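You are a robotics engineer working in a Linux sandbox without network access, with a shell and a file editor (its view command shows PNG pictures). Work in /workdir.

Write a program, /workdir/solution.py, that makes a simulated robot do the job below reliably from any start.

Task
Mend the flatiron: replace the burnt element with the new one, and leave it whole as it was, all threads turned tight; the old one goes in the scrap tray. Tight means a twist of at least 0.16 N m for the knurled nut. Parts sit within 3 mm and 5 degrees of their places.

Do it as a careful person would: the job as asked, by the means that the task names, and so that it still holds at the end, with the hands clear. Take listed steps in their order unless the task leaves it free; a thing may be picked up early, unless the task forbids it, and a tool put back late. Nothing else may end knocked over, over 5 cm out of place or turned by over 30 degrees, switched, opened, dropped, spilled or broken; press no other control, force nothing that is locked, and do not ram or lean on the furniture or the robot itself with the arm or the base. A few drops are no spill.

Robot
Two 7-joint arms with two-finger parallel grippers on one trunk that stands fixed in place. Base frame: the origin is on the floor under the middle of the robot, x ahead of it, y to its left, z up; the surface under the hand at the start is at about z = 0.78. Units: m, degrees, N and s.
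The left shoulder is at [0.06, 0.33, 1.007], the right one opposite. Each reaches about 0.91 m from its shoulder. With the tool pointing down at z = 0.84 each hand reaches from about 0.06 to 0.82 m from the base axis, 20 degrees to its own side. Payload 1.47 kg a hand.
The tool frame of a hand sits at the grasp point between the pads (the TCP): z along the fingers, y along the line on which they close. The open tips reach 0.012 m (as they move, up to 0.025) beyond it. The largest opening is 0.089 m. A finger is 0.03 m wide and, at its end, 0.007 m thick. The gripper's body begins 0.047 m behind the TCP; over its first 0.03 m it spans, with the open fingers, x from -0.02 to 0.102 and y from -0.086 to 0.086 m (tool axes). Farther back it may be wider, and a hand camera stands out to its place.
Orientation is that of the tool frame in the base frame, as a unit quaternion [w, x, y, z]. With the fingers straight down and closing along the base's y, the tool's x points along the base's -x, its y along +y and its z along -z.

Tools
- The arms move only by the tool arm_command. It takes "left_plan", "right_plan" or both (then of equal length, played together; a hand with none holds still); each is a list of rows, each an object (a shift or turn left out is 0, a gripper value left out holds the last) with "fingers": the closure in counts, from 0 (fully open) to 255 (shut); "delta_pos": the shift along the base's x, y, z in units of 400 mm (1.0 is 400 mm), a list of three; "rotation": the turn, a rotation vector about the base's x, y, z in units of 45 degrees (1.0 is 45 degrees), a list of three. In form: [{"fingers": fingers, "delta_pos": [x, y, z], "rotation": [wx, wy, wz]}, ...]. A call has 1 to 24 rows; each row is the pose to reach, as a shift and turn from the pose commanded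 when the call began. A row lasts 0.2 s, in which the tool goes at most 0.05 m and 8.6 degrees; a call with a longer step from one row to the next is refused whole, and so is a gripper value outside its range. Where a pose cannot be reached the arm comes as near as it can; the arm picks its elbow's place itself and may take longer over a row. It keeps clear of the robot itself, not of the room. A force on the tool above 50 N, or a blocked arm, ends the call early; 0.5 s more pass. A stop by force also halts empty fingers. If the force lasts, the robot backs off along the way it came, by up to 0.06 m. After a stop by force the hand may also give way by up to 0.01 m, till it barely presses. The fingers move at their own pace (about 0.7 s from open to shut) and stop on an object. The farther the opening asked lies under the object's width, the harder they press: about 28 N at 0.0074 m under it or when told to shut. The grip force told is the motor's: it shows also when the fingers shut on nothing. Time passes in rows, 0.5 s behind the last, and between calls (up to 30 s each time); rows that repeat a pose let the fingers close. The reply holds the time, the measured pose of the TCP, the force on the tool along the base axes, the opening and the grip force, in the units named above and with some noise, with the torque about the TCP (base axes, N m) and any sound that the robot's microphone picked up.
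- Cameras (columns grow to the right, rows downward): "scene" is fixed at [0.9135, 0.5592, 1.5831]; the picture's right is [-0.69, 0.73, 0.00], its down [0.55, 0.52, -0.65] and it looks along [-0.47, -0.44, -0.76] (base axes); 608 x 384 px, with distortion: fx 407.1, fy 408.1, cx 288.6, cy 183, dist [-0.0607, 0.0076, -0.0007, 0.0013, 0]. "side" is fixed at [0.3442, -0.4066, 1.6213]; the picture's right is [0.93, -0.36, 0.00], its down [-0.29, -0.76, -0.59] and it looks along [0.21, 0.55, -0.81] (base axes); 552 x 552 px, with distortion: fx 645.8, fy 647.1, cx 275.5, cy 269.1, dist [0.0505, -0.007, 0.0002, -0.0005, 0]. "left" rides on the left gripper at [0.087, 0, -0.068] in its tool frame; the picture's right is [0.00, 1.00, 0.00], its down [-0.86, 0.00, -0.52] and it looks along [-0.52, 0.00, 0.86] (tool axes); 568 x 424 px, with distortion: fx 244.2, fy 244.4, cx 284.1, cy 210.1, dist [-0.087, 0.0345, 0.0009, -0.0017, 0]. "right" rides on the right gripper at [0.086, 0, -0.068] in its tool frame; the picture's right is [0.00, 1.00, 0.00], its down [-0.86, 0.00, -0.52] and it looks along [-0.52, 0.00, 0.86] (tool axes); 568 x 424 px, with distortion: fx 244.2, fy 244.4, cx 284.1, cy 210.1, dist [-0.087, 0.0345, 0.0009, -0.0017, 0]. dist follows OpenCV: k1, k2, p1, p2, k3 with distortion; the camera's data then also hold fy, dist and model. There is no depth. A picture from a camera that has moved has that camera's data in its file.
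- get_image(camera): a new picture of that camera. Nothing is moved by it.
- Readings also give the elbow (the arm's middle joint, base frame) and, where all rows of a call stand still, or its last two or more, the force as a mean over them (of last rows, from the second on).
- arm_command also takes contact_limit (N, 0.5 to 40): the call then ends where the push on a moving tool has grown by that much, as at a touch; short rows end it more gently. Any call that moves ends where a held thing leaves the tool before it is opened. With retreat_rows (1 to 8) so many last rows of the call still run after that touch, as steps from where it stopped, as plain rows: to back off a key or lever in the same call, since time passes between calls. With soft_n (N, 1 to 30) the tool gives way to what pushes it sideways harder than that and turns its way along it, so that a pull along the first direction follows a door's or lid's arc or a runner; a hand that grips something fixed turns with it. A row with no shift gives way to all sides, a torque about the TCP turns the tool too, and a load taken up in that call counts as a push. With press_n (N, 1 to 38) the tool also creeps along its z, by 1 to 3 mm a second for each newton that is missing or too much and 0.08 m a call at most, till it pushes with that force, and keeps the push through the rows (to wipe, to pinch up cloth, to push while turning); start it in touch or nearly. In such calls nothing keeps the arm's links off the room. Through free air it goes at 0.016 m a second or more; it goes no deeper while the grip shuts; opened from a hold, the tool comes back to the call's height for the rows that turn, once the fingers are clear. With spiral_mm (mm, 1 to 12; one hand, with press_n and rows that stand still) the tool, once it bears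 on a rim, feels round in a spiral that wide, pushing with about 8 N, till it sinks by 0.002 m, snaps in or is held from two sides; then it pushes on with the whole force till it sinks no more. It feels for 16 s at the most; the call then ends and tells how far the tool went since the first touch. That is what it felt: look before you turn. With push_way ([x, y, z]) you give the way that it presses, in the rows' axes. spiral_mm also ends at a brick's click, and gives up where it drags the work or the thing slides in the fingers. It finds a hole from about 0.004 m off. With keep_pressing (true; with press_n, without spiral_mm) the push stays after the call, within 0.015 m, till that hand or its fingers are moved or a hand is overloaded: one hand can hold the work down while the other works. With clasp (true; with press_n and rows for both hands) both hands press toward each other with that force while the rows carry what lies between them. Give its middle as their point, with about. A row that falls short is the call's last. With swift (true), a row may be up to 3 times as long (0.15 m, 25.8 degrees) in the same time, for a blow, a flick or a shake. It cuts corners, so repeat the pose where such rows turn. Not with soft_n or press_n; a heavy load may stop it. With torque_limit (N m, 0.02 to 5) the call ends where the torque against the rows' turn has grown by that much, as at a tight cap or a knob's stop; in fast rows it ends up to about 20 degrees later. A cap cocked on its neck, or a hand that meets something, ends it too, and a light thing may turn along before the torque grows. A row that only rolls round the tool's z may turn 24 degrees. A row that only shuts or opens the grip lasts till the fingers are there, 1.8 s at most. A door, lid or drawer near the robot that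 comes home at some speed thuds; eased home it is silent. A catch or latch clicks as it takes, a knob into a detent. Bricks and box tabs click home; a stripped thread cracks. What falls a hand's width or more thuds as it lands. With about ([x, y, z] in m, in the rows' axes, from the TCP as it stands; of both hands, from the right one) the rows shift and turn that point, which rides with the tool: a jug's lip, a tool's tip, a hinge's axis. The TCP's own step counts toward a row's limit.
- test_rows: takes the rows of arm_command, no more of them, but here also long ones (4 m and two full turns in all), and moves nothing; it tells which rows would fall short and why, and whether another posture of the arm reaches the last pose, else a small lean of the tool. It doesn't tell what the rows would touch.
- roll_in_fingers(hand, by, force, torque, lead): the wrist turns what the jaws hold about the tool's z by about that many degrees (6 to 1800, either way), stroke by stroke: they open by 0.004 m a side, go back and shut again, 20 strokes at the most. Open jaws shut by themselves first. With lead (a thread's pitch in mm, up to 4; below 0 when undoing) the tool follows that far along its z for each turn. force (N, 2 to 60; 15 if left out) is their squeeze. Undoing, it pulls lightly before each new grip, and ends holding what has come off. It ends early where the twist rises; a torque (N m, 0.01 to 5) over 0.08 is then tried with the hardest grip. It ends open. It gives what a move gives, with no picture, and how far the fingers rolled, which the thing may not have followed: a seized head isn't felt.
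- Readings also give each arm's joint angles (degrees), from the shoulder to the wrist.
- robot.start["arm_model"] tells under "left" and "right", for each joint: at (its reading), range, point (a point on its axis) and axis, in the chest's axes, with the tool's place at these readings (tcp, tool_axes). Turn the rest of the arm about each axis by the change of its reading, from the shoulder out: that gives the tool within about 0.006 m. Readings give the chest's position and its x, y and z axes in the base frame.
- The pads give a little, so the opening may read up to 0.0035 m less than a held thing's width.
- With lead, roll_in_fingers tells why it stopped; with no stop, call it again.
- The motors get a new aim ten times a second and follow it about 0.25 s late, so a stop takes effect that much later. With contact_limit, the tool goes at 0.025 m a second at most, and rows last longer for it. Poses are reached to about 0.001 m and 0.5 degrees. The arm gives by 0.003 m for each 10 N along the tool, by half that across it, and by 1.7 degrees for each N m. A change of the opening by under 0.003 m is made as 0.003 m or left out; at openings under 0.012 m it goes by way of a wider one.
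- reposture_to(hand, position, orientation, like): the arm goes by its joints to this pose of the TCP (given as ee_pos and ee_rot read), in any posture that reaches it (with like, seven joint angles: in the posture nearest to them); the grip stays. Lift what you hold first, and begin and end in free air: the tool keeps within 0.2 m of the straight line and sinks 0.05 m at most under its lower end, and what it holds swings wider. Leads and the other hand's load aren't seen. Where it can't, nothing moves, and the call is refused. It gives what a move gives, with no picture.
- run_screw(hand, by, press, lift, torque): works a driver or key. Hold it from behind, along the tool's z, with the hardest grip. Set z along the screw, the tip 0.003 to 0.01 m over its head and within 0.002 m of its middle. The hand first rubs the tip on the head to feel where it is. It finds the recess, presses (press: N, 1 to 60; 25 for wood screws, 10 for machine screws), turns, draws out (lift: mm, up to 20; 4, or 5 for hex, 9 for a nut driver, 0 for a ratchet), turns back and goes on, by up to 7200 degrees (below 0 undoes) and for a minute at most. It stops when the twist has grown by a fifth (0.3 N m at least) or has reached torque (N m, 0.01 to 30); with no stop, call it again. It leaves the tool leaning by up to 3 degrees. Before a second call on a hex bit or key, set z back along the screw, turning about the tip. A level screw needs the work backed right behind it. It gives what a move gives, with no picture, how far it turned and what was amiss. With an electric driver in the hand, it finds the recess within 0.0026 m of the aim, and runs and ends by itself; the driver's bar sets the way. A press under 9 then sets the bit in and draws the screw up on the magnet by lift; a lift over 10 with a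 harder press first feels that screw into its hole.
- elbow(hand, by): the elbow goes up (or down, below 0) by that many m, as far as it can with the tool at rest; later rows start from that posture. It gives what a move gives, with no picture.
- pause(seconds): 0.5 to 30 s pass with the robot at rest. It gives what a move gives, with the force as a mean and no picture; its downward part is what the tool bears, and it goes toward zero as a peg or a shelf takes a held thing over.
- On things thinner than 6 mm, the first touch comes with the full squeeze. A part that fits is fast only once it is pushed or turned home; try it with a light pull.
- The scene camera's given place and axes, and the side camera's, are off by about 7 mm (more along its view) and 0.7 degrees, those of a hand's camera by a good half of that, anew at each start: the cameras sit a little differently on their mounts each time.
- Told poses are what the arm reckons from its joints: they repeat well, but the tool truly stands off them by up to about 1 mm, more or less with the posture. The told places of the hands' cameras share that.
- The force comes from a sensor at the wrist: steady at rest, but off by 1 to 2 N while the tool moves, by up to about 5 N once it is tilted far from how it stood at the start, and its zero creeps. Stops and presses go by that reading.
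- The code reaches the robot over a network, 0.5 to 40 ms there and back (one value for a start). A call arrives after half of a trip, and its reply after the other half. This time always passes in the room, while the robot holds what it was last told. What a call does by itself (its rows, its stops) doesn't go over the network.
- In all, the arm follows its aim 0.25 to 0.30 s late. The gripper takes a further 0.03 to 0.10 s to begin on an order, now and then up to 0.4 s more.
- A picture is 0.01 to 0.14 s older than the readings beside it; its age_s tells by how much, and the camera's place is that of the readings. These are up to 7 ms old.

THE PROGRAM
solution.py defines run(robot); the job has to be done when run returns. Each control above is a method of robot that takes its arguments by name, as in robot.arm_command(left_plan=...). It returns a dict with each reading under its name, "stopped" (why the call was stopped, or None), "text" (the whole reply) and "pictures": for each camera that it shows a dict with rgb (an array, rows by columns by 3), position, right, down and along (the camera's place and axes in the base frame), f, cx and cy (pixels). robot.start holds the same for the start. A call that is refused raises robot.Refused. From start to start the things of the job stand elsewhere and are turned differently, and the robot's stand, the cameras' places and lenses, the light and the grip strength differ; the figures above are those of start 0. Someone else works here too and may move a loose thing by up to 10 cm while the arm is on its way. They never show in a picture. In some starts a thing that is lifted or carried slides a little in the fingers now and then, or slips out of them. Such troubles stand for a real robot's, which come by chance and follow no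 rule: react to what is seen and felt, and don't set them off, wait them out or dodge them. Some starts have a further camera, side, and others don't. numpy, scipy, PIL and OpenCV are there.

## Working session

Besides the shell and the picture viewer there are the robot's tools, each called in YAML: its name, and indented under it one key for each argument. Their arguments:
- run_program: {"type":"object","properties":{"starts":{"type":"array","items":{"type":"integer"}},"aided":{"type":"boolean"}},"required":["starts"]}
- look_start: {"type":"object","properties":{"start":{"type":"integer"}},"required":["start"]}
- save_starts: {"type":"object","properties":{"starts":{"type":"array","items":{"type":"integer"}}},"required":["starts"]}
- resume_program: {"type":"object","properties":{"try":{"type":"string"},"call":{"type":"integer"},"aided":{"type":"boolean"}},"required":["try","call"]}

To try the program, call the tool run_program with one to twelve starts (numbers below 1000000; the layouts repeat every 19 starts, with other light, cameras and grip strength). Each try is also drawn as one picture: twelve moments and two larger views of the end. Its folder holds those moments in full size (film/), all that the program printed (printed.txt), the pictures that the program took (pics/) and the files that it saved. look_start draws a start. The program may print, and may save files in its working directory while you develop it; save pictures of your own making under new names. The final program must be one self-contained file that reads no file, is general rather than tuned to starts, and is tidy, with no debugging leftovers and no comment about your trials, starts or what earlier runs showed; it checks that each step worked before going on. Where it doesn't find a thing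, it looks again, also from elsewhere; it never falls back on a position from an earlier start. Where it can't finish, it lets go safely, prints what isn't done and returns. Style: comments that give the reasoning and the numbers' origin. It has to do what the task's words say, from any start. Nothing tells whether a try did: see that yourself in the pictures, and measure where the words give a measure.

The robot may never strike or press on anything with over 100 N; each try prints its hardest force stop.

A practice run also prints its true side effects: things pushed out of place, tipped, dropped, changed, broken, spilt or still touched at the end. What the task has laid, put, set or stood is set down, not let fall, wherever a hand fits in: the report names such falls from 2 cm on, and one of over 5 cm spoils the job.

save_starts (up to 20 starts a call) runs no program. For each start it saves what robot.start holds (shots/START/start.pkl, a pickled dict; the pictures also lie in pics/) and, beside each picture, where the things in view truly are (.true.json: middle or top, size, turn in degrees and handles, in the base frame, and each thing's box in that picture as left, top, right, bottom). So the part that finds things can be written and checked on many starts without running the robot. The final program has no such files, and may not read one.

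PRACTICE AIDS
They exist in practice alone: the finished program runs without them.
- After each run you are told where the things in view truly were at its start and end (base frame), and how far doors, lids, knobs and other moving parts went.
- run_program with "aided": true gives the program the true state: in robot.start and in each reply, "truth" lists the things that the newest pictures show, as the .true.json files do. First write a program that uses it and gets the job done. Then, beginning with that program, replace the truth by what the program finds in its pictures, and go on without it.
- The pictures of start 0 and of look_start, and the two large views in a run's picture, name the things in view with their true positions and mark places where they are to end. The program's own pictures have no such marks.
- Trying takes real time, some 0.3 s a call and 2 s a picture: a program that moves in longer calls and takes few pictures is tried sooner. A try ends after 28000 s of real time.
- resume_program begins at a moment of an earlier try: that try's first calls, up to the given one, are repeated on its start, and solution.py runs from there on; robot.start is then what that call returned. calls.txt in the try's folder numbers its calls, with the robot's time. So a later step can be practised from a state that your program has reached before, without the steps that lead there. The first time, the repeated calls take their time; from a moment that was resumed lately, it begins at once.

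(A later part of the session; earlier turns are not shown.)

View /workdir/v/m1.png

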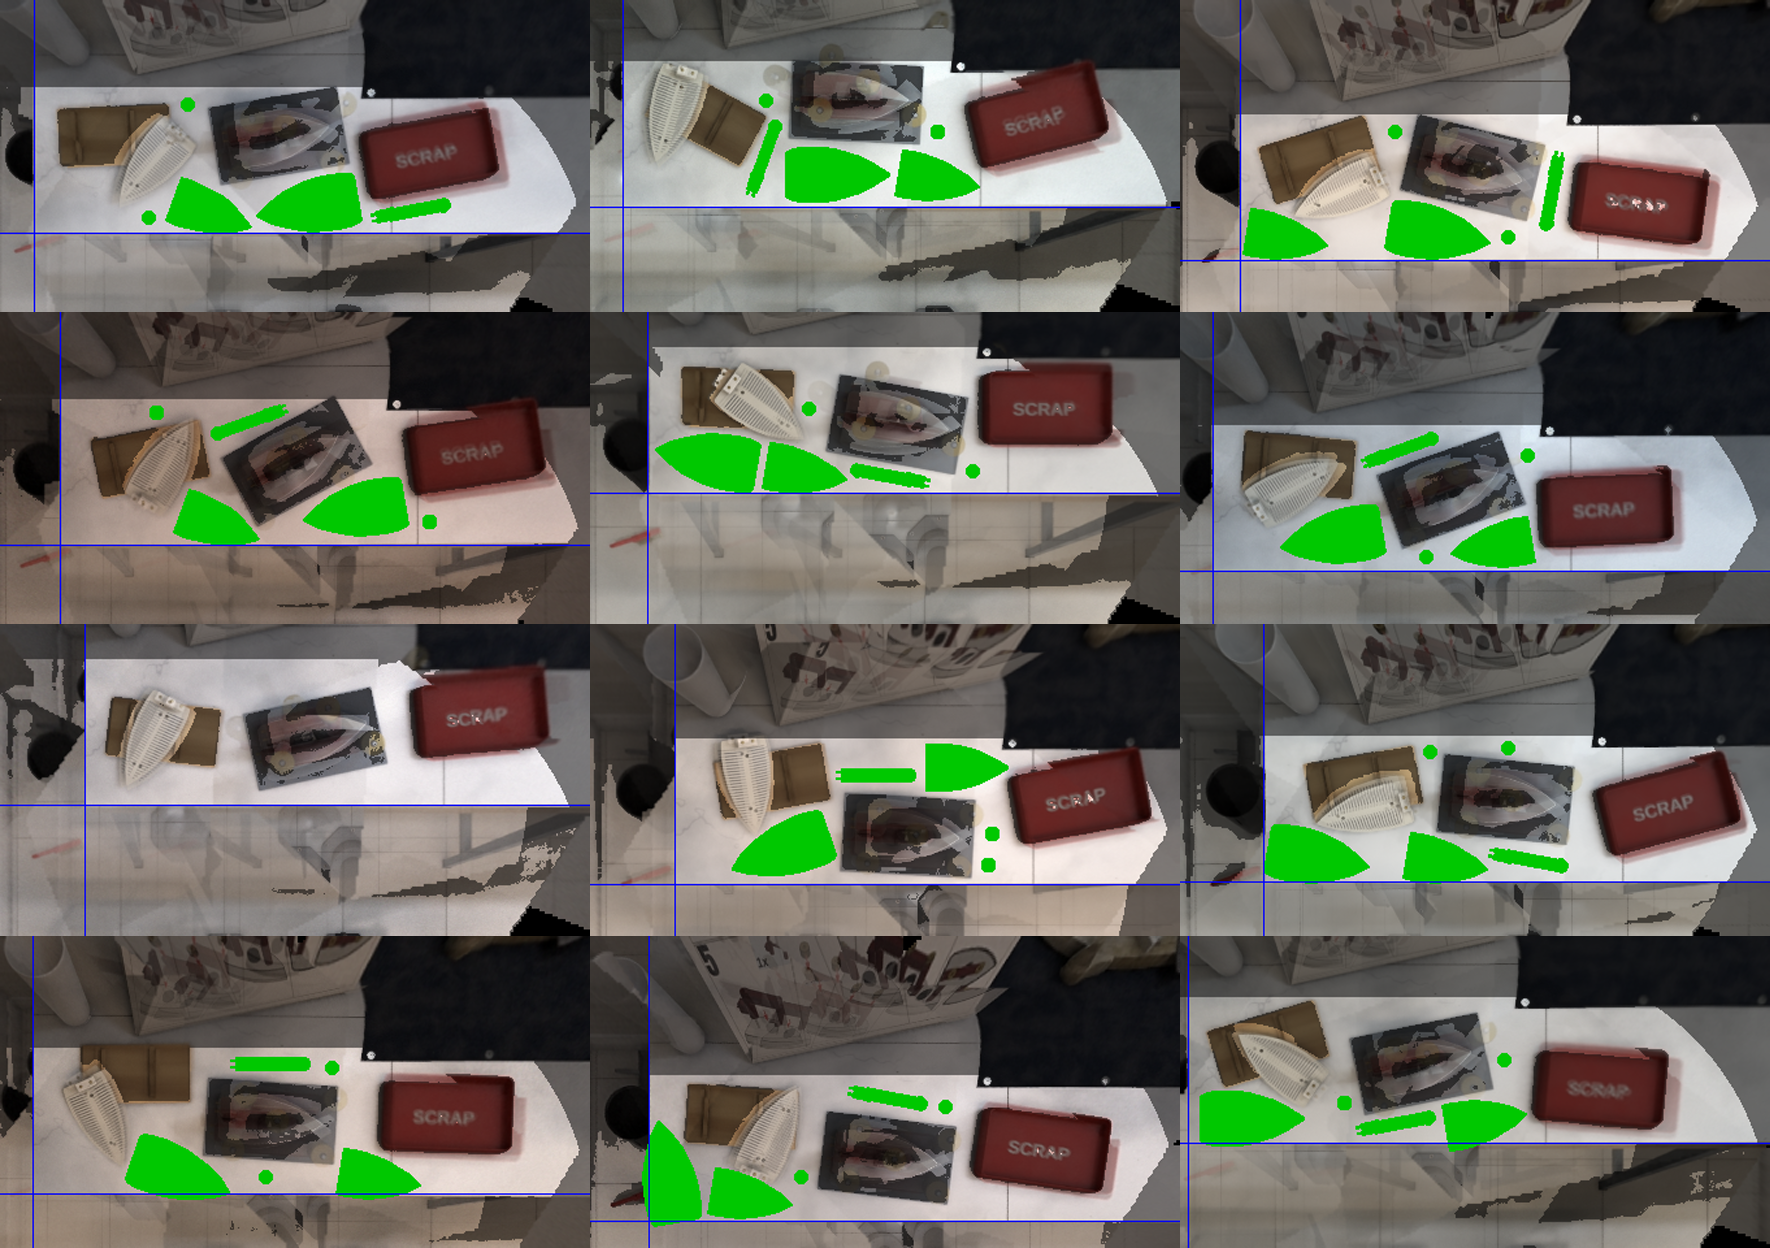

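```bash
cd /workdir; wc -l src/*; cat src/a_geom.py src/b_shape.py src/c_parts.py
```

```text
   72 src/a_geom.py
  112 src/b_shape.py
   94 src/c_parts.py
  267 src/d_vision.py
  127 src/e_hand.py
  124 src/f_table.py
  796 total
"""Mend the flatiron: strip it down, swap the element and build it up again.

The left hand does the work and its camera does the measuring. Every part has a small
edge model, which is fitted to the pictures before each grip, and again in the hand
before the part goes over the studs. Lengths are in m and angles in degrees; a pose is
a 4 x 4 matrix.
"""
import cv2
import numpy as np
from scipy.spatial import ConvexHull
from scipy.spatial.transform import Rotation

MM = 0.001
X, Y, Z = np.eye(3)


# ---------------------------------------------------------------- poses

def shift(*offset):
    T = np.eye(4)
    T[:3, 3] = np.ravel(offset)
    return T


def turn(rotvec):
    T = np.eye(4)
    T[:3, :3] = cv2.Rodrigues(np.radians(np.asarray(rotvec, float)))[0]
    return T


def flat(x, y, z, yaw):
    return shift(x, y, z) @ turn(yaw * Z)


def inv(T):
    return np.linalg.inv(T)


def carry(T, points):
    return np.asarray(points) @ T[:3, :3].T + T[:3, 3]


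def norm(v):
    return np.linalg.norm(v, axis=-1)


def unit(v):
    return v / np.maximum(norm(v), 1e-12)[..., None]


def wrap(angle):
    return (angle + 180) % 360 - 180


def yaw_of(T):
    return np.degrees(np.arctan2(T[1, 0] - T[0, 1], T[0, 0] + T[1, 1]))


def tilt_of(T):
    return np.degrees(np.arccos(np.clip(T[2, 2], -1, 1)))


def step_between(A, B):
    """The shift and the turn (base axes, about A's origin) that take pose A to pose B."""
    spin = Rotation.from_matrix(B[:3, :3] @ A[:3, :3].T).as_rotvec(degrees=True)
    return B[:3, 3] - A[:3, 3], spin


def stepped(T, offset, spin=(0, 0, 0)):
    """T shifted and turned along the base's axes, about its own origin."""
    return shift(T[:3, 3] + offset) @ turn(spin) @ shift(-T[:3, 3]) @ T


# ---------------------------------------------------------------- edge models

EDGE, DARK, BRIGHT, LINE = range(4)  # any step; darker or brighter inside; a thin dark line


def box(x0, x1, y0, y1):
    return np.array([[x0, y0], [x1, y0], [x1, y1], [x0, y1]], float)


def disc(x, y, radius, corners=24):
    a = np.linspace(0, 2 * np.pi, corners, endpoint=False)
    return np.c_[x + radius * np.cos(a), y + radius * np.sin(a)]


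def level(outline, z):
    return np.c_[outline, np.full(len(outline), z)]


def prism(outline, z0, z1, top=None):
    return np.r_[level(outline, z0), level(outline if top is None else top, z1)]


def planes_of(points):
    return np.unique(ConvexHull(points).equations.round(7), axis=0)


def hidden_by(solids, points, eye):
    """Which points have one of these convex solids (lists of planes) between them and the eye."""
    rays = eye - points
    starts = points + 0.4 * MM * unit(rays)
    hidden = np.zeros(len(points), bool)
    for planes in solids:
        outside = starts @ planes[:, :3].T + planes[:, 3]
        slope = rays @ planes[:, :3].T
        t = -outside / np.where(np.abs(slope) < 1e-12, 1e-12, slope)
        enters = np.where(slope < 0, t, 0).max(axis=1, initial=0)
        leaves = np.where(slope >= 0, t, 1).min(axis=1, initial=1)
        hidden |= enters < leaves
    return hidden


class Shape:
    """Convex solids and surface marks, given in mm, kept as points along their edges."""

    def __init__(self, name, spacing=4.0):
        self.name, self.spacing = name, spacing
        self.solids, self.hulls = [], []
        self.samples = np.zeros((0, 18))
        self.patches = []

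    @property
    def corners(self):
        return np.concatenate(self.hulls)

    def _edge(self, a, b, faces, outward, crease, kind, weight):
        length = norm(b - a)
        count = max(1, round(length / self.spacing))
        at = a + np.outer((np.arange(count) + 0.5) / count, b - a)
        rest = np.r_[(b - a) / length, faces[0], faces[1], outward, crease, kind,
                     weight * length / count / self.spacing]
        self.samples = np.r_[self.samples, np.c_[at * MM, np.tile(rest, (count, 1))]]

    def solid(self, points, kind=EDGE, weight=1.0, creases=0.0):
        """Its outline shows as `kind`; edges between two faces in view count by `creases`."""
        hull = ConvexHull(points)
        normals = hull.equations[:, :3]
        for i, neighbours in enumerate(hull.neighbors):
            for j in neighbours[neighbours > i]:
                bend = normals[i] @ normals[j]
                if weight and bend < 0.9999:
                    a, b = points[np.intersect1d(hull.simplices[i], hull.simplices[j])]
                    self._edge(a, b, normals[[i, j]], unit(normals[i] + normals[j]),
                               creases * (bend < 0.75), kind, weight)
        self.solids.append(planes_of(points * MM))
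        self.hulls.append(points[hull.vertices] * MM)
        return self

    def mark(self, path, z, kind=EDGE, weight=1.0, closed=True):
        """A figure on a face that looks up; closed ones run anticlockwise."""
        points = level(path, z)
        for a, b in list(zip(points, np.roll(points, -1, axis=0)))[:None if closed else -1]:
            self._edge(a, b, (Z, Z), np.cross(unit(b - a), Z), -1, kind, weight)
        return self

    def colour(self, tint, points, z):
        self.patches += [(tint, p * MM) for p in level(np.array(points, float), z)]
        return self

    def add(self, other, T):
        """Take in another shape, at the pose T."""
        s = other.samples.copy()
        s[:, :15] = (s[:, :15].reshape(-1, 3) @ T[:3, :3].T).reshape(-1, 15)
        s[:, :3] += T[:3, 3]
        self.samples = np.r_[self.samples, s]
        self.solids += [planes @ inv(T) for planes in other.solids]
        self.hulls += [carry(T, points) for points in other.hulls]
        self.patches += [(tint, carry(T, p)) for tint, p in other.patches]
        return self

    def facing(self, eye):
        """Points, tangents, outward directions, kinds and weights of the edges seen from eye."""
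        s = self.samples
        to_eye = unit(eye - s[:, :3])
        first, second = ((s[:, k:k + 3] * to_eye).sum(axis=1) > 0 for k in (6, 9))
        inner = first & second
        weight = s[:, 17] * np.where(inner, np.abs(s[:, 15]), first | second)
        kind = np.where(inner & (s[:, 15] > 0), EDGE, s[:, 16]).astype(int)
        keep = weight > 0
        keep[keep] = ~hidden_by(self.solids, s[keep, :3], eye)
        return s[keep, :3], s[keep, 3:6], s[keep, 12:15], kind[keep], weight[keep]


# ---------------------------------------------------------------- the parts
# Sizes in mm, as they measure in the hand camera. A part's origin lies midway between its
# two holes, on its underside, with x toward the nose. Colours are shares of the table's white.

STUDS = (-50, 50)


def flank(heel, nose, half_width):
    """One side of the outline that sole, element, plate and hood share, heel to nose."""
    length = np.array([0, 0.03, 0.12, 0.24, 0.36, 0.48, 0.60, 0.72, 0.86, 1])
    width = np.array([0.802, 0.914, 0.983, 1, 0.978, 0.926, 0.818, 0.653, 0.39, 0.034])
    return np.c_[heel + (nose - heel) * length, half_width * width]


def mirrored(side):
    return np.r_[side * [1, -1], side[::-1]]


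def make_base():
    shape = Shape("base").solid(prism(mirrored(flank(-89.5, 110, 54)), 0, 8), creases=1)
    for x in STUDS:
        shape.solid(prism(disc(x, 0, 2.5, 12), 8, 118.5), weight=0.4)
    return shape.colour((0.8, 0.8, 0.8), [(-85, 25), (-85, -25), (-40, 50), (-40, -50), (103, 0)], 8)


def make_element(name, colour, burnt):
    side = flank(-83, 98.5, 47)
    shape = Shape(name).solid(prism(mirrored(side), 0, 2.5))
    shape.solid(prism(box(-80.7, -66.2, -17, 17), 2.5, 16), creases=1)
    for x in STUDS:
        shape.mark(disc(x, 0, 3, 12), 2.5, DARK, 3)
    for y in (-1, 1):
        shape.mark(disc(-73.8, 9 * y, 3, 8), 16.5, weight=1.5)
        for x in -59.1 + 5.53 * np.arange(25):  # the turns of the wire, a little aslant
            end = np.interp(x, *side.T) - 5.5
            slant = 0.03 * (end - 9)
            if not (burnt and y < 0 and -12 < x < 22):  # where the scorch covers them
                shape.mark([[x + slant, 9 * y], [x - slant, end * y]], 2.5, LINE, 0.25, closed=False)
    return shape.colour(colour, [(-72, 30), (-72, -30), (-25, 0), (0, 0), (25, 0), (80, 0)], 2.5)


def make_plate():
    side = np.r_[[[-61.2, 44.8]], flank(-82.7, 97, 45.6)[3:]]
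    shape = Shape("pressure plate").solid(prism(mirrored(side), 0, 5.7), DARK)
    shape.solid(prism(box(-35, 35, -6, 6), 5.7, 20), weight=0.3, creases=1)
    spots = [(x, y) for x in (-50, -15, 20) for y in (-30, 30)] + [(70, 0)]
    return shape.colour((0.35, 0.34, 0.34), spots, 5.7)


def make_hood():
    foot, top = mirrored(flank(-89.5, 109.5, 53)), mirrored(flank(-86, 107, 50.5))
    shape = Shape("hood").solid(prism(foot, 0, 26, top), weight=0.5, creases=2)
    shape.solid(prism(disc(0.4, 0, 18.9), 26, 40), DARK)
    for x in STUDS:
        shape.mark(disc(x, 0, 3.1, 12), 26, weight=2)
    return shape.colour((0.25, 0.25, 0.25), disc(0, 0, 14, 6), 40)


def make_handle():
    shape = Shape("handle", 3)
    for x in STUDS:
        shape.solid(prism(disc(x, 0, 12.7), 0, 70), creases=0.5).mark(disc(x, 0, 3.5, 12), 70, DARK, 2)
    shape.solid(np.r_[prism(box(-45, 45, -11.3, 11.3), 52.5, 66.3), prism(box(-45, 45, -8.6, 8.6), 50, 69)])
    shape.solid(prism(box(-80.3, -55, -11.6, 11.6), 15, 37.6))
    for y in (-6, 6):
        shape.solid(prism(disc(y, 26.4, 2, 8), -89.7, -78)[:, [2, 0, 1]])
    red = (0.52, 0.24, 0.24)
    return shape.colour(red, [(-25, 0), (0, 0), (25, 0)], 69).colour(red, [(-73, 0)], 37.6)


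def make_nut():
    shape = Shape("nut", 2).solid(prism(disc(0, 0, 13.1), 0, 12), creases=1)
    shape.mark(disc(0, 0, 3.8, 12), 12, weight=1.5)
    return shape.colour((0.78, 0.66, 0.33), disc(0, 0, 8.5, 6), 12)


def make_tray():
    shape = Shape("scrap tray", 8).solid(prism(box(-117.5, 117.5, -67.5, 67.5), 0, 22))
    spots = [(x, y) for x in (-95, -50, 0, 50, 95) for y in (-45, 45)]
    return shape.colour((0.85, 0.27, 0.26), spots, 4)


def make_mat():
    shape = Shape("mat", 8).solid(prism(box(-124.7, 124.7, -74.7, 74.7), 0, 4), DARK)
    spots = [(x, y) for x in (-115, -40, 40, 115) for y in (-66, 66)]
    return shape.colour((0.5, 0.52, 0.55), spots, 4)


BASE, PLATE, HOOD, HANDLE, NUT = make_base(), make_plate(), make_hood(), make_handle(), make_nut()
NEW = make_element("new element", (0.85, 0.84, 0.75), burnt=False)
BURNT = make_element("burnt element", (0.52, 0.39, 0.29), burnt=True)
TRAY, MAT = make_tray(), make_mat()
```

```bash
cd /workdir; cat src/d_vision.py
```

```text
# ---------------------------------------------------------------- pictures

def finger_solids(opening):
    """The fingers and the gripper's body in the hand's frame, a little oversize."""
    half = opening / 2 / MM
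    tip = 13 * np.clip((half - 20) / 24, 0, 1) ** 2 - 26  # the tips draw back as they open
    solids = [prism(box(-22, 22, -75, 75), 46, 90)]
    for side in (np.array([1, 1, 1]), np.array([1, -1, 1])):
        pad = prism(box(-13, 13, half - 0.5, half + 9), tip, tip + 40, box(-15, 15, half - 0.5, half + 17))
        link = prism(box(-19, 19, half - 1, half + 25), tip + 35, 70, box(-22, 22, 0, 75))
        solids += [pad * side, link * side]
    return [points * MM for points in solids]


class Lens:
    """How a camera truly sits on its mount: a pose in the told camera's frame."""

    def __init__(self):
        self.error = np.eye(4)


class View:
    """One picture, with the pose and opening of the hand that took it."""

    def __init__(self, picture, lens, hand, opening):
        self.image = picture["rgb"].astype(np.float32)
        pixels = self.image[::4, ::4].reshape(-1, 3)
        order = np.argsort(pixels.min(axis=1))
        # The table is the largest bright, colourless thing in view; glints lie above it.
        self.white = np.median(pixels[order[len(order) * 75 // 100:len(order) * 92 // 100]], axis=0) + 1
        self.focal = np.array([picture["f"], picture["fy"]])
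        self.centre = np.array([picture["cx"], picture["cy"]])
        self.dist = picture["dist"]
        self.told = shift(picture["position"])
        axes = np.array([picture[k] for k in ("right", "down", "along")]).T
        self.told[:3, :3] = Rotation.from_matrix(axes).as_matrix()
        self.lens, self.hand = lens, hand
        self.fingers = [planes_of(points) for points in finger_solids(opening)]
        self.slack = np.eye(4)  # this posture's own error, found along with a fit

    @property
    def pose(self):
        return self.told @ self.lens.error @ self.slack

    def project(self, points):
        p = carry(inv(self.pose), points)
        x, y = (p[..., k] / np.maximum(p[..., 2], 1e-3) for k in (0, 1))
        k1, k2, p1, p2, k3 = self.dist
        r2 = np.minimum(x * x + y * y, 3)  # the lens model folds back beyond the picture
        radial = 1 + r2 * (k1 + r2 * (k2 + r2 * k3))
        u = x * radial + 2 * p1 * x * y + p2 * (r2 + 2 * x * x)
        v = y * radial + 2 * p2 * x * y + p1 * (r2 + 2 * y * y)
        return np.stack([u, v], -1) * self.focal + self.centre

    def shows(self, points, things=()):
        """Which points lie inside the picture, and neither behind the fingers nor these things."""
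        pixels = self.project(points)
        seen = ((pixels > 3) & (pixels < np.array(self.image.shape[1::-1]) - 4)).all(axis=-1)
        for solids, pose in [(self.fingers, self.hand)] + [(t.shape.solids, t.pose) for t in things]:
            back = inv(pose)
            seen[seen] = ~hidden_by(solids, carry(back, points[seen]), carry(back, self.pose[:3, 3]))
        return seen

    def read(self, pixels):
        return cv2.remap(self.image, pixels.astype(np.float32), None, cv2.INTER_LINEAR,
                         borderMode=cv2.BORDER_REPLICATE)

    def from_above(self, xs, ys, z):
        """The picture redrawn on the level z (rows along x), and a weight that says how well
        each cell is seen: 0 behind the fingers, else the pixels that fall on it."""
        coarse = np.meshgrid(*[v.reshape(-1, 2).mean(1) for v in (xs, ys)], [z], indexing="ij")
        cells = np.stack(coarse, -1)[:, :, 0]
        rays = cells - self.pose[:3, 3]
        seen = self.shows(cells.reshape(-1, 3)).reshape(cells.shape[:2])
        weight = cv2.erode(seen * (-rays[..., 2] / norm(rays) ** 3), np.ones((3, 3)))
        pixels, weight = (cv2.resize(a.astype(np.float32), None, fx=2, fy=2)
                          for a in (self.project(cells), weight))
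        return self.read(pixels), weight


class Thing:
    """A shape at a pose. `doubt` is how far a fit may move it: mm along, then degrees about
    its own axes (one standard deviation)."""

    def __init__(self, shape, pose, doubt=(0, 0, 0, 0, 0, 0)):
        self.shape, self.pose, self.doubt = shape, pose, doubt
        self.score = self.seen = 0.0

    def edges(self, view, others=()):
        points, along, outward, kind, weight = self.shape.facing(carry(inv(self.pose), view.pose[:3, 3]))
        points, R = carry(self.pose, points), self.pose[:3, :3]
        keep = view.shows(points, [other for other in others if other is not self])
        return points[keep], along[keep] @ R.T, outward[keep] @ R.T, kind[keep], weight[keep]

    def tone(self, views, others=()):
        """How well its colours agree with the pictures, from 0 to 1."""
        colours, points = zip(*self.shape.patches)
        points, agreed = carry(self.pose, points), []
        for view in views:
            pixels = view.read(view.project(points)[None])[0] / view.white
            agreed += [likeness(pixels[k], colours[k]) for k in np.flatnonzero(view.shows(points, [self, *others]))]
        return float(np.mean(agreed)) if agreed else 0.5


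def half_clear(brightness):
    """The step in grey levels that counts as half an edge: 12 % of the light, plus the grain."""
    return 0.12 * brightness + 5


def match_edges(view, points, along, outward, kind, reach):
    """For each model point, the nearest clear edge across it, within about `reach` (m).

    Returns its offset and the search width in pixels, its clearness (0 to 1), and the
    offset's change per m that the point moves."""
    pixels = view.project(points)
    slopes = np.stack([view.project(points + 1e-5 * axis) - pixels for axis in (X, Y, Z)], -1) / 1e-5
    tangent = unit(np.einsum("nij,nj->ni", slopes, along))
    normal = tangent[:, ::-1] * [1, -1]
    normal *= np.where(np.einsum("ni,nij,nj->n", normal, slopes, outward) < 0, -1, 1)[:, None]
    gain = np.einsum("ni,nij->nj", normal, slopes)
    width = np.clip(reach * norm(gain), 1.0, 10)
    steps = np.arange(-2 * np.ceil(width.max()) - 2, 2 * np.ceil(width.max()) + 2.1, 0.5)
    across = pixels[:, None] + steps[:, None] * normal[:, None]
    profile = sum(view.read(across + k * tangent[:, None]) for k in (-1, 0, 1)) / 3
    before, here, after = profile[:, :-4], profile[:, 2:-2], profile[:, 4:]
    rise = after - before
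    response = np.choose(kind[:, None], [norm(rise) / np.sqrt(3), rise.mean(-1), -rise.mean(-1),
                                         (after + before - 2 * here).mean(-1)])
    left, mid, right = response[:, :-2], response[:, 1:-1], response[:, 2:]
    offset = steps[3:-3] + 0.25 * (left - right) / np.minimum(left - 2 * mid + right, -1e-3)
    contrast = np.maximum(mid, 0) / half_clear(here[:, 1:-1].mean(-1))
    clear = np.where((mid >= left) & (mid > right), contrast ** 2 / (1 + contrast ** 2), 0)
    best = np.arange(len(points)), (clear * np.exp(-0.5 * (offset / width[:, None]) ** 2)).argmax(1)
    return offset[best], width, clear[best], gain


def fit(things, views, reach=4 * MM, others=(), lens_doubt=(0, 0, 0, 0, 0, 0), rounds=8):
    """Move the things (and, given lens_doubt, the camera on its mount) till the edges agree.

    Gauss-Newton on the offsets across the edges. Each thing gets a score from 0 to 1, the
    share of its edges in view that the pictures bear out, and the count of those in view."""
    arm_doubt = (0.4, 0.4, 0.3, 0.05, 0.05, 0.05) if len(views) > 1 else (0,) * 6
    doubt = np.array([t.doubt for t in things] + [arm_doubt] * len(views) + [lens_doubt], float)
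    scale = (doubt * [MM, MM, MM, *np.radians([1, 1, 1])]).ravel()
    moved = np.zeros(len(scale))  # in standard deviations
    for width in np.geomspace(reach, 0.4 * MM, rounds - 2).tolist() + [0.4 * MM] * 2:
        normal, pull = np.eye(len(scale)), -moved
        for i, thing in enumerate(things):
            agreed = thing.seen = 0.0
            for j, view in enumerate(views):
                points, along, outward, kind, weight = thing.edges(view, [*things, *others])
                if len(points) == 0:
                    continue
                offset, window, clear, gain = match_edges(view, points, along, outward, kind, width)
                rows = np.zeros((len(points), len(scale)))
                for k, frame, sign in ((i, thing.pose, 1), (len(things) + j, view.pose, -1),
                                       (len(doubt) - 1, view.pose, -1)):
                    lever = np.cross(points - frame[:3, 3], gain)
                    rows[:, 6 * k:6 * k + 6] = sign * np.c_[gain @ frame[:3, :3], lever @ frame[:3, :3]]
                rows *= scale
                trust = weight * clear / (1 + (offset / (0.7 * window)) ** 2) ** 2 / window ** 2
                normal += rows.T @ (rows * trust[:, None])
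                pull = pull + rows.T @ (offset * trust)
                agreed += (weight * clear * np.exp(-0.5 * offset ** 2)).sum()
                thing.seen += weight.sum()
            thing.score = agreed / max(thing.seen, 1e-9)
        step = np.linalg.solve(normal, pull)
        moved += step
        changes = [shift(s[:3]) @ turn(np.degrees(s[3:])) for s in (step * scale).reshape(-1, 6)]
        for thing, change in zip(things, changes):
            thing.pose = thing.pose @ change
        for view, change in zip(views, changes[len(things):]):
            view.slack = view.slack @ change
        views[0].lens.error = views[0].lens.error @ changes[-1]
    for view in views:
        view.slack = np.eye(4)
    return things[0]


def tint_of(rgb):
    """Log brightness and two log colour ratios."""
    r, g, b = np.moveaxis(np.log(np.asarray(rgb, np.float32) + 0.03), -1, 0)
    return np.stack([(r + g + b) / 3, r - g, g - b], -1)


def likeness(rgb, colour):
    """How like a colour these pixels are, from 0 to 1. Brightness counts for less than hue,
    since shade and sheen change it."""
    aim = tint_of(colour)
    spread = np.r_[0.45, 0.1 + 0.4 * np.abs(aim[1:])].astype(np.float32)
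    return np.exp(-0.5 * (((tint_of(rgb) - aim) / spread) ** 2).sum(-1))


def grain_of(image):
    """Edge strength and direction per cell, as a complex number with the angle doubled."""
    scale = half_clear(cv2.blur(image.mean(-1), (3, 3)))[..., None]
    slope = (cv2.Sobel(image, -1, 0, 1) + 1j * cv2.Sobel(image, -1, 1, 0)) / (4 * scale)
    grain = (slope ** 2).mean(-1)
    return grain / (1 + np.abs(grain))


def search(shape, views, area, z, count=3, yaws=range(0, 360, 6)):
    """The likeliest places for a shape that stands at height z with its origin inside
    area (x0, x1, y0, y1): its edges and colours are slid over the views, seen from above."""
    cell = 3 * MM
    rim = int(norm(shape.corners[:, :2]).max() / cell) + 2
    size = [int((area[k + 1] - area[k]) / cell) + 1 for k in (0, 2)]
    xs, ys = (area[2 * k] + cell * (np.arange(2 * (size[k] + 2 * rim)) / 2 - rim - 0.25) for k in (0, 1))
    layers = {}

    def layer(height, colour=None):
        key = round(height / (8 * MM))
        if key not in layers:
            layers[key] = [view.from_above(xs, ys, z + height) for view in views]
        if (key, colour) not in layers:
            maps = [w * (likeness(cv2.blur(im, (3, 3)) / view.white, colour) if colour else grain_of(im))
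                    for view, (im, w) in zip(views, layers[key])]
            mean = sum(maps) / (sum(w for _, w in layers[key]) + 1e-6)
            layers[key, colour] = [cv2.GaussianBlur(np.float32(part), (0, 0), 1.5)[::2, ::2].copy()
                                   for part in (mean.real, mean.imag)]
        return layers[key, colour]

    def under(image, point):
        i, j = np.round(point[:2] / cell).astype(int) + rim
        return image[i:i + size[0], j:j + size[1]]

    points, along, _, _, weight = shape.facing(100 * Z)
    chosen = np.searchsorted(np.cumsum(weight), (np.arange(70) + 0.5) / 70 * weight.sum())
    scores = []
    for yaw in yaws:
        T = turn(yaw * Z)
        edges, colours = np.zeros((2, *size), np.float32)
        for point, (ax, ay, _) in zip(carry(T, points[chosen]), carry(T, along[chosen])):
            real, imag = layer(point[2])
            edges += under(real, point) * float(ay * ay - ax * ax)
            edges -= under(imag, point) * float(2 * ax * ay)
        for colour, point in shape.patches:
            colours += under(layer(point[2], colour)[0], carry(T, point))
        scores.append(edges / 70 * (0.1 + colours / len(shape.patches)))
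    scores, yaws, found = np.array(scores), np.array(yaws), []
    for _ in range(count):
        k, i, j = np.unravel_index(scores.argmax(), scores.shape)
        found.append(flat(area[0] + i * cell, area[2] + j * cell, z, yaws[k]))
        scores[np.abs(wrap(yaws - yaws[k])) < 15, max(i - 4, 0):i + 5, max(j - 4, 0):j + 5] = -1
    return found


def best_fit(shape, guesses, doubt, views, others=(), reach=4 * MM):
    """The best of the fits from these guesses, and from around it: like edges side by side
    (the element's wires, a rim and its shadow) can catch a single fit."""
    def attempt(pose):
        return fit([Thing(shape, pose, doubt)], views, reach, others)

    def merit(thing):
        return thing.score * (0.5 + thing.tone(views, others)) * min(1, thing.seen / 15)

    best = max(map(attempt, guesses), key=merit)
    nudges = [shift(s[:3] * MM) @ turn(s[3:]) for s in np.r_[np.diag(doubt), -np.diag(doubt)]
              if np.abs(s).max() >= 3]
    for _ in range(3):
        rival = max([attempt(best.pose @ nudge) for nudge in nudges], key=merit, default=best)
        if merit(rival) < merit(best) + 0.02:
            break
        best = rival
    return best
```

```bash
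cd /workdir; cat src/e_hand.py src/f_table.py
```

```text
# ---------------------------------------------------------------- the arm
# A hand's frame is the tool frame turned over: z up the wrist, x toward the camera. At the
# identity the fingers point down, so a hand that holds a part upright shares its axes.

TURN_OVER = turn(180 * X)
TIPS = 25 * MM       # how far the nearly shut fingers reach below the TCP
SPARE = 12 * MM      # reach kept in hand, since a stretched arm follows badly
ROLL_END = 160       # the wrist rolls 175 degrees either way


class Trouble(Exception):
    """A step did not work out."""


class Slipped(Trouble):
    """The held part has left the fingers."""


class Hand:
    def __init__(self, robot, side):
        self.robot, self.side, self.lens = robot, side, Lens()
        first_joint = robot.start["arm_model"][side]["point"][0]
        self.shoulder = robot.start["chest position"] + np.array(first_joint) @ robot.start["chest axes"]
        self.note(robot.start)

    def note(self, reply):
        """Keep the readings of a reply; tells whether the call ran to its end."""
        w, x, y, z = reply[self.side + "_ee_rot"]
        tool = shift(reply[self.side + "_ee_pos"])
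        tool[:3, :3] = Rotation.from_quat([x, y, z, w]).as_matrix()
        self.pose = tool @ TURN_OVER
        self.twist = reply[self.side + "_ft_torque"][2]
        self.opening = reply[self.side + "_opening"]
        self.stopped = reply.get("stopped")
        if self.stopped and "left the tool" in self.stopped:
            raise Slipped("it slipped out of the fingers")
        return not self.stopped

    def look(self):
        reply = self.robot.get_image(camera=self.side)
        self.note(reply)
        return View(reply["pictures"][self.side], self.lens, self.pose, self.opening)

    def bearing(self, point):
        return np.degrees(np.arctan2(point[1] - self.shoulder[1], point[0] - self.shoulder[0]))

    def spare(self, poses):
        """How much farther the arm could stretch. From the arm model: the wrist lies 0.247 up the
        tool and 0.076 off its axis, and at most 0.649 from the shoulder."""
        up = poses[..., :3, 2]
        span = poses[..., :3, 3] + 0.247 * up - self.shoulder
        along = (span * up).sum(-1)
        return 0.649 - np.hypot(along, norm(span - along[..., None] * up) - 0.076)

    def roll_at(self, poses):
        """The wrist's roll at these poses, with the elbow straight up."""
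        offset = poses[..., :2, 3] - self.shoulder[:2]
        yaw = np.arctan2(poses[..., 1, 0], poses[..., 0, 0])
        return wrap(np.degrees(yaw - np.arctan2(offset[..., 1], offset[..., 0])))

    def reaches(self, poses):
        return (self.spare(poses) >= SPARE) & (np.abs(self.roll_at(poses)) <= ROLL_END + 1)

    def nearest(self, pose):
        """The pose, drawn in toward the shoulder till it is in reach."""
        inward = unit((self.shoulder - pose[:3, 3]) * [1, 1, 0])
        for _ in range(150):
            if self.spare(pose) >= SPARE:
                break
            pose = stepped(pose, 2 * MM * inward)
        return pose

    def play(self, rows, **limits):
        return self.note(self.robot.arm_command(**{self.side + "_plan": rows}, **limits))

    def slide(self, target, touch=None, step=0.04):
        """Go straight to a pose; with `touch` (N), slowly, and only till it pushes that hard."""
        limits = {"contact_limit": touch} if touch else {}
        while True:
            offset, spin = step_between(self.pose, target)
            count = int(max(norm(offset) / (min(step, 5 * MM) if touch else step), norm(spin) / 8)) + 1
            rows = [{"delta_pos": list(offset * k / count / 0.4), "rotation": list(spin * k / count / 45)}
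                    for k in range(1, count + 1)]
            if count < 24:
                return self.play(rows + rows[-1:], **limits)
            if not self.play(rows[:22], **limits):
                return False

    def rise(self, height, **options):
        return self.slide(stepped(self.pose, height * Z), **options)

    def settle(self, target, points, touch=None):
        """Correct the arm's lag till these points of the hand's frame are within 0.3 mm sideways."""
        for _ in range(4):
            if not self.slide(target, touch):
                return False
            if norm((carry(self.pose, points) - carry(target, points))[:, :2]).max() < 0.3 * MM:
                break
        return True

    def swing(self, target):
        """Go to a pose by the joints, elbow up. Between two such postures the tool never sags,
        and the elbow cannot wander as it does over many straight moves."""
        x, y, z, w = Rotation.from_matrix((target @ TURN_OVER)[:3, :3]).as_quat()
        out = norm((target[:3, 3] - self.shoulder)[:2]) - 0.55
        like = [-self.bearing(target[:3, 3]), 16 + 220 * out, 0, 97 - 300 * out, 0, 68 + 90 * out,
                np.clip(self.roll_at(target), -170, 170)]
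        if not self.note(self.robot.reposture_to(hand=self.side, position=list(target[:3, 3]),
                                                 orientation=[w, x, y, z], like=like)):
            raise Trouble("the arm was stopped on its way")

    @staticmethod
    def counts(opening):
        """The fingers' order for an opening; 0 is shut, which also presses hardest."""
        return float(np.clip(252.5 - 2820 * opening, 0, 255)) if opening else 255

    def fingers(self, opening):
        self.play([{"fingers": self.counts(opening)}] * 2)

    def roll(self, angle, opening, offset=(0, 0, 0), pace=24, **limits):
        """Set the fingers, then turn about the upright while shifting by `offset`."""
        count = int(np.ceil(abs(angle) / pace))
        return self.play([{"fingers": self.counts(opening), "rotation": [0, 0, angle * k / count / 45],
                           "delta_pos": list(np.array(offset) * k / count / 0.4)}
                          for k in range(count + 1)], **limits)


# ---------------------------------------------------------------- room on the table

TABLE = 0.78
WORK_AREA = (0.33, 0.93, -0.42, 0.72)
DEPTH = 0.28  # the strip behind the front edge that the job's things use; clutter stands beyond


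def lattice(x0, x1, y0, y1, z):
    xs, ys = (np.linspace(a, b, int((b - a) / 14) + 2) for a, b in ((x0, x1), (y0, y1)))
    return np.stack(np.meshgrid(xs, ys, [z]), -1).reshape(-1, 3) * MM


# The hand's underside, half open: finger tips, knuckles, body, camera.
UNDERSIDE = np.r_[lattice(-15, 15, -38, 38, -23), lattice(-22, 22, -60, 60, 8),
                  lattice(-25, 25, -80, 80, 40), lattice(-40, 110, -40, 40, 45)]


class Table:
    """Where the table is bare, as a grid seen from above."""
    CELL = 2.5 * MM

    def __init__(self, views, mat, element):
        self.xs, self.ys = (WORK_AREA[k] + self.CELL * np.arange(
            2 * int((WORK_AREA[k + 1] - WORK_AREA[k]) / self.CELL / 2)) for k in (0, 2))
        layers = [(image / view.white, weight) for view in views
                  for image, weight in [view.from_above(self.xs, self.ys, TABLE)]]
        # Tall things hide the table from some sides, so one clear sight of it is enough.
        # The median takes out the seams and veins of the top.
        self.bare = np.any([(likeness(cv2.medianBlur(image, 5), (0.95, 0.95, 0.95)) > 0.55) & (weight > 1.5)
                            for image, weight in layers], axis=0)
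        greys = np.array([np.where(weight > 0, image.mean(-1), np.nan) for image, weight in layers])
        mat_front = carry(mat.pose, mat.shape.corners)[:, 0].min()
        middle = np.abs(self.ys - mat.pose[1, 3] - 0.1) < 0.3
        self.front = self.rim(greys[:, :, middle], self.xs, self.xs < mat_front + 0.02, 1)
        strip = (self.xs > self.front) & (self.xs < self.front + DEPTH)
        self.left = self.rim(greys[:, strip].transpose(0, 2, 1), self.ys, self.ys > element.pose[1, 3] + 0.03, -1)
        self.bare[self.xs > self.front + DEPTH] = False

    @staticmethod
    def rim(greys, positions, allowed, inward):
        """The straight line across the first axis where the views agree that the bright top ends."""
        steps = inward * np.log((greys[:, 4:] + 0.05) / (greys[:, :-4] + 0.05))
        seen = np.isfinite(steps)
        strength = np.clip(np.nan_to_num(steps), -0.15, 0.15).sum((0, 2)) / (seen.sum((0, 2)) + 100)
        return positions[2:-2][np.argmax(np.where(allowed[2:-2], cv2.blur(strength, (1, 3)).ravel(), -1))]

    def cells(self, points):
        index = np.round((points[..., :2] - [self.xs[0], self.ys[0]]) / self.CELL).astype(int)
        return np.clip(index, 0, np.array(self.bare.shape) - 1)

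    def at(self, grid, points):
        index = self.cells(points)
        return grid[index[..., 0], index[..., 1]]

    def heights(self, things, margin=0.0):
        """The tops of these things, spread sideways by the margin."""
        grid = np.zeros(self.bare.shape, np.float32)
        hulls = [carry(thing.pose, points) for thing in things for points in thing.shape.hulls]
        for points in sorted(hulls, key=lambda p: p[:, 2].max()):
            outline = cv2.convexHull(self.cells(points)[:, ::-1].astype(np.int32))
            cv2.fillConvexPoly(grid, outline, float(points[:, 2].max()))
        width = 2 * round(margin / self.CELL) + 1
        return cv2.dilate(grid, cv2.getStructuringElement(cv2.MORPH_ELLIPSE, (width, width)))

    def clears(self, hand_poses, heights):
        """Whether the hand stays above these heights, for each of its poses."""
        points = np.einsum("...ij,nj->...ni", hand_poses[..., :3, :3], UNDERSIDE) + hand_poses[..., None, :3, 3]
        return (points[..., 2] > self.at(heights, points)).all(axis=-1)

    def spots(self, part, hand, things, home, gap, overhang):
        """Poses on the bare table for a part, handiest first: `gap` from all things, at most
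        `overhang` over the edge, in reach, and with room for the hand."""
        outside = (self.xs < self.front + 0.01)[:, None] | (self.ys > self.left - 0.01)
        free = (self.bare | outside) & (self.heights(things) == 0)
        room = cv2.distanceTransform(free.astype(np.uint8), cv2.DIST_L2, 3) * self.CELL
        corners = part.shape.corners[:, :2]
        outline = corners[ConvexHull(corners).vertices]
        rim = np.concatenate([np.linspace(a, b, int(norm(b - a) / 0.012) + 1, endpoint=False)
                              for a, b in zip(outline, np.roll(outline, -1, axis=0))])
        footprint = level(np.r_[rim, rim * 0.5], 0)
        places = np.stack(np.meshgrid(self.xs[::3], self.ys[::3], [TABLE]), -1).reshape(-1, 3)
        places = places[(self.at(room, places) > gap) & (places[:, 0] > self.front + 0.025)
                        & (places[:, 1] < self.left - 0.025)]
        heights, poses, costs = self.heights(things, 8 * MM), [], []
        for yaw in range(0, 360, 10):
            points = places[:, None] + carry(turn(yaw * Z), footprint)
            space = self.at(room, points).min(axis=1)
            over = np.maximum(self.front - points[..., 0].min(1), points[..., 1].max(1) - self.left)
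            good = np.flatnonzero((space >= gap) & (over <= overhang))
            T = np.tile(turn(yaw * Z), (len(good), 1, 1))
            T[:, :3, 3] = places[good]
            high = T @ part.grip
            high[:, 2, 3] = part.carry_height
            usable = hand.reaches(high) & self.clears(T @ part.grip, heights)
            poses.append(T[usable])
            costs.append((norm(places[good] - home[:3, 3]) + 0.0005 * abs(wrap(yaw - yaw_of(home)))
                          - 4 * np.minimum(space[good], 0.02) + 4 * np.maximum(over[good], -0.02))[usable])
        return np.concatenate(poses)[np.argsort(np.concatenate(costs))]

    def plan(self, parts, hand, things, home, needed):
        """A spot for each part, such that the hand also keeps room at the `needed` poses."""
        for gap, overhang in ((14, -10), (10, 0), (8, 15), (6, 30), (3, 45)):
            for skip in (0, 0.15, 0.4, 0.7, 0.95):  # if the first part's spot blocks the rest, vary it
                placed, reserved = [], list(needed)
                for part in parts:
                    steady = part.shape in (HOOD, PLATE)  # these are broad enough to overhang
                    options = self.spots(part, hand, [*things, *placed], home, gap * MM,
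                                         (overhang if steady else -8) * MM)
                    options = options[0 if placed else int(skip * len(options)):]
                    for pose in options[::len(options) // 150 + 1]:
                        thing = Thing(part.shape, pose)
                        if self.clears(np.array(reserved), self.heights([thing], 8 * MM)).all():
                            placed.append(thing)
                            reserved.append(pose @ part.grip)
                            break
                    else:
                        break
                if len(placed) == len(parts):
                    return [thing.pose for thing in placed]
                if not placed:
                    break
        raise Trouble("there is no room on the table for the parts")
```

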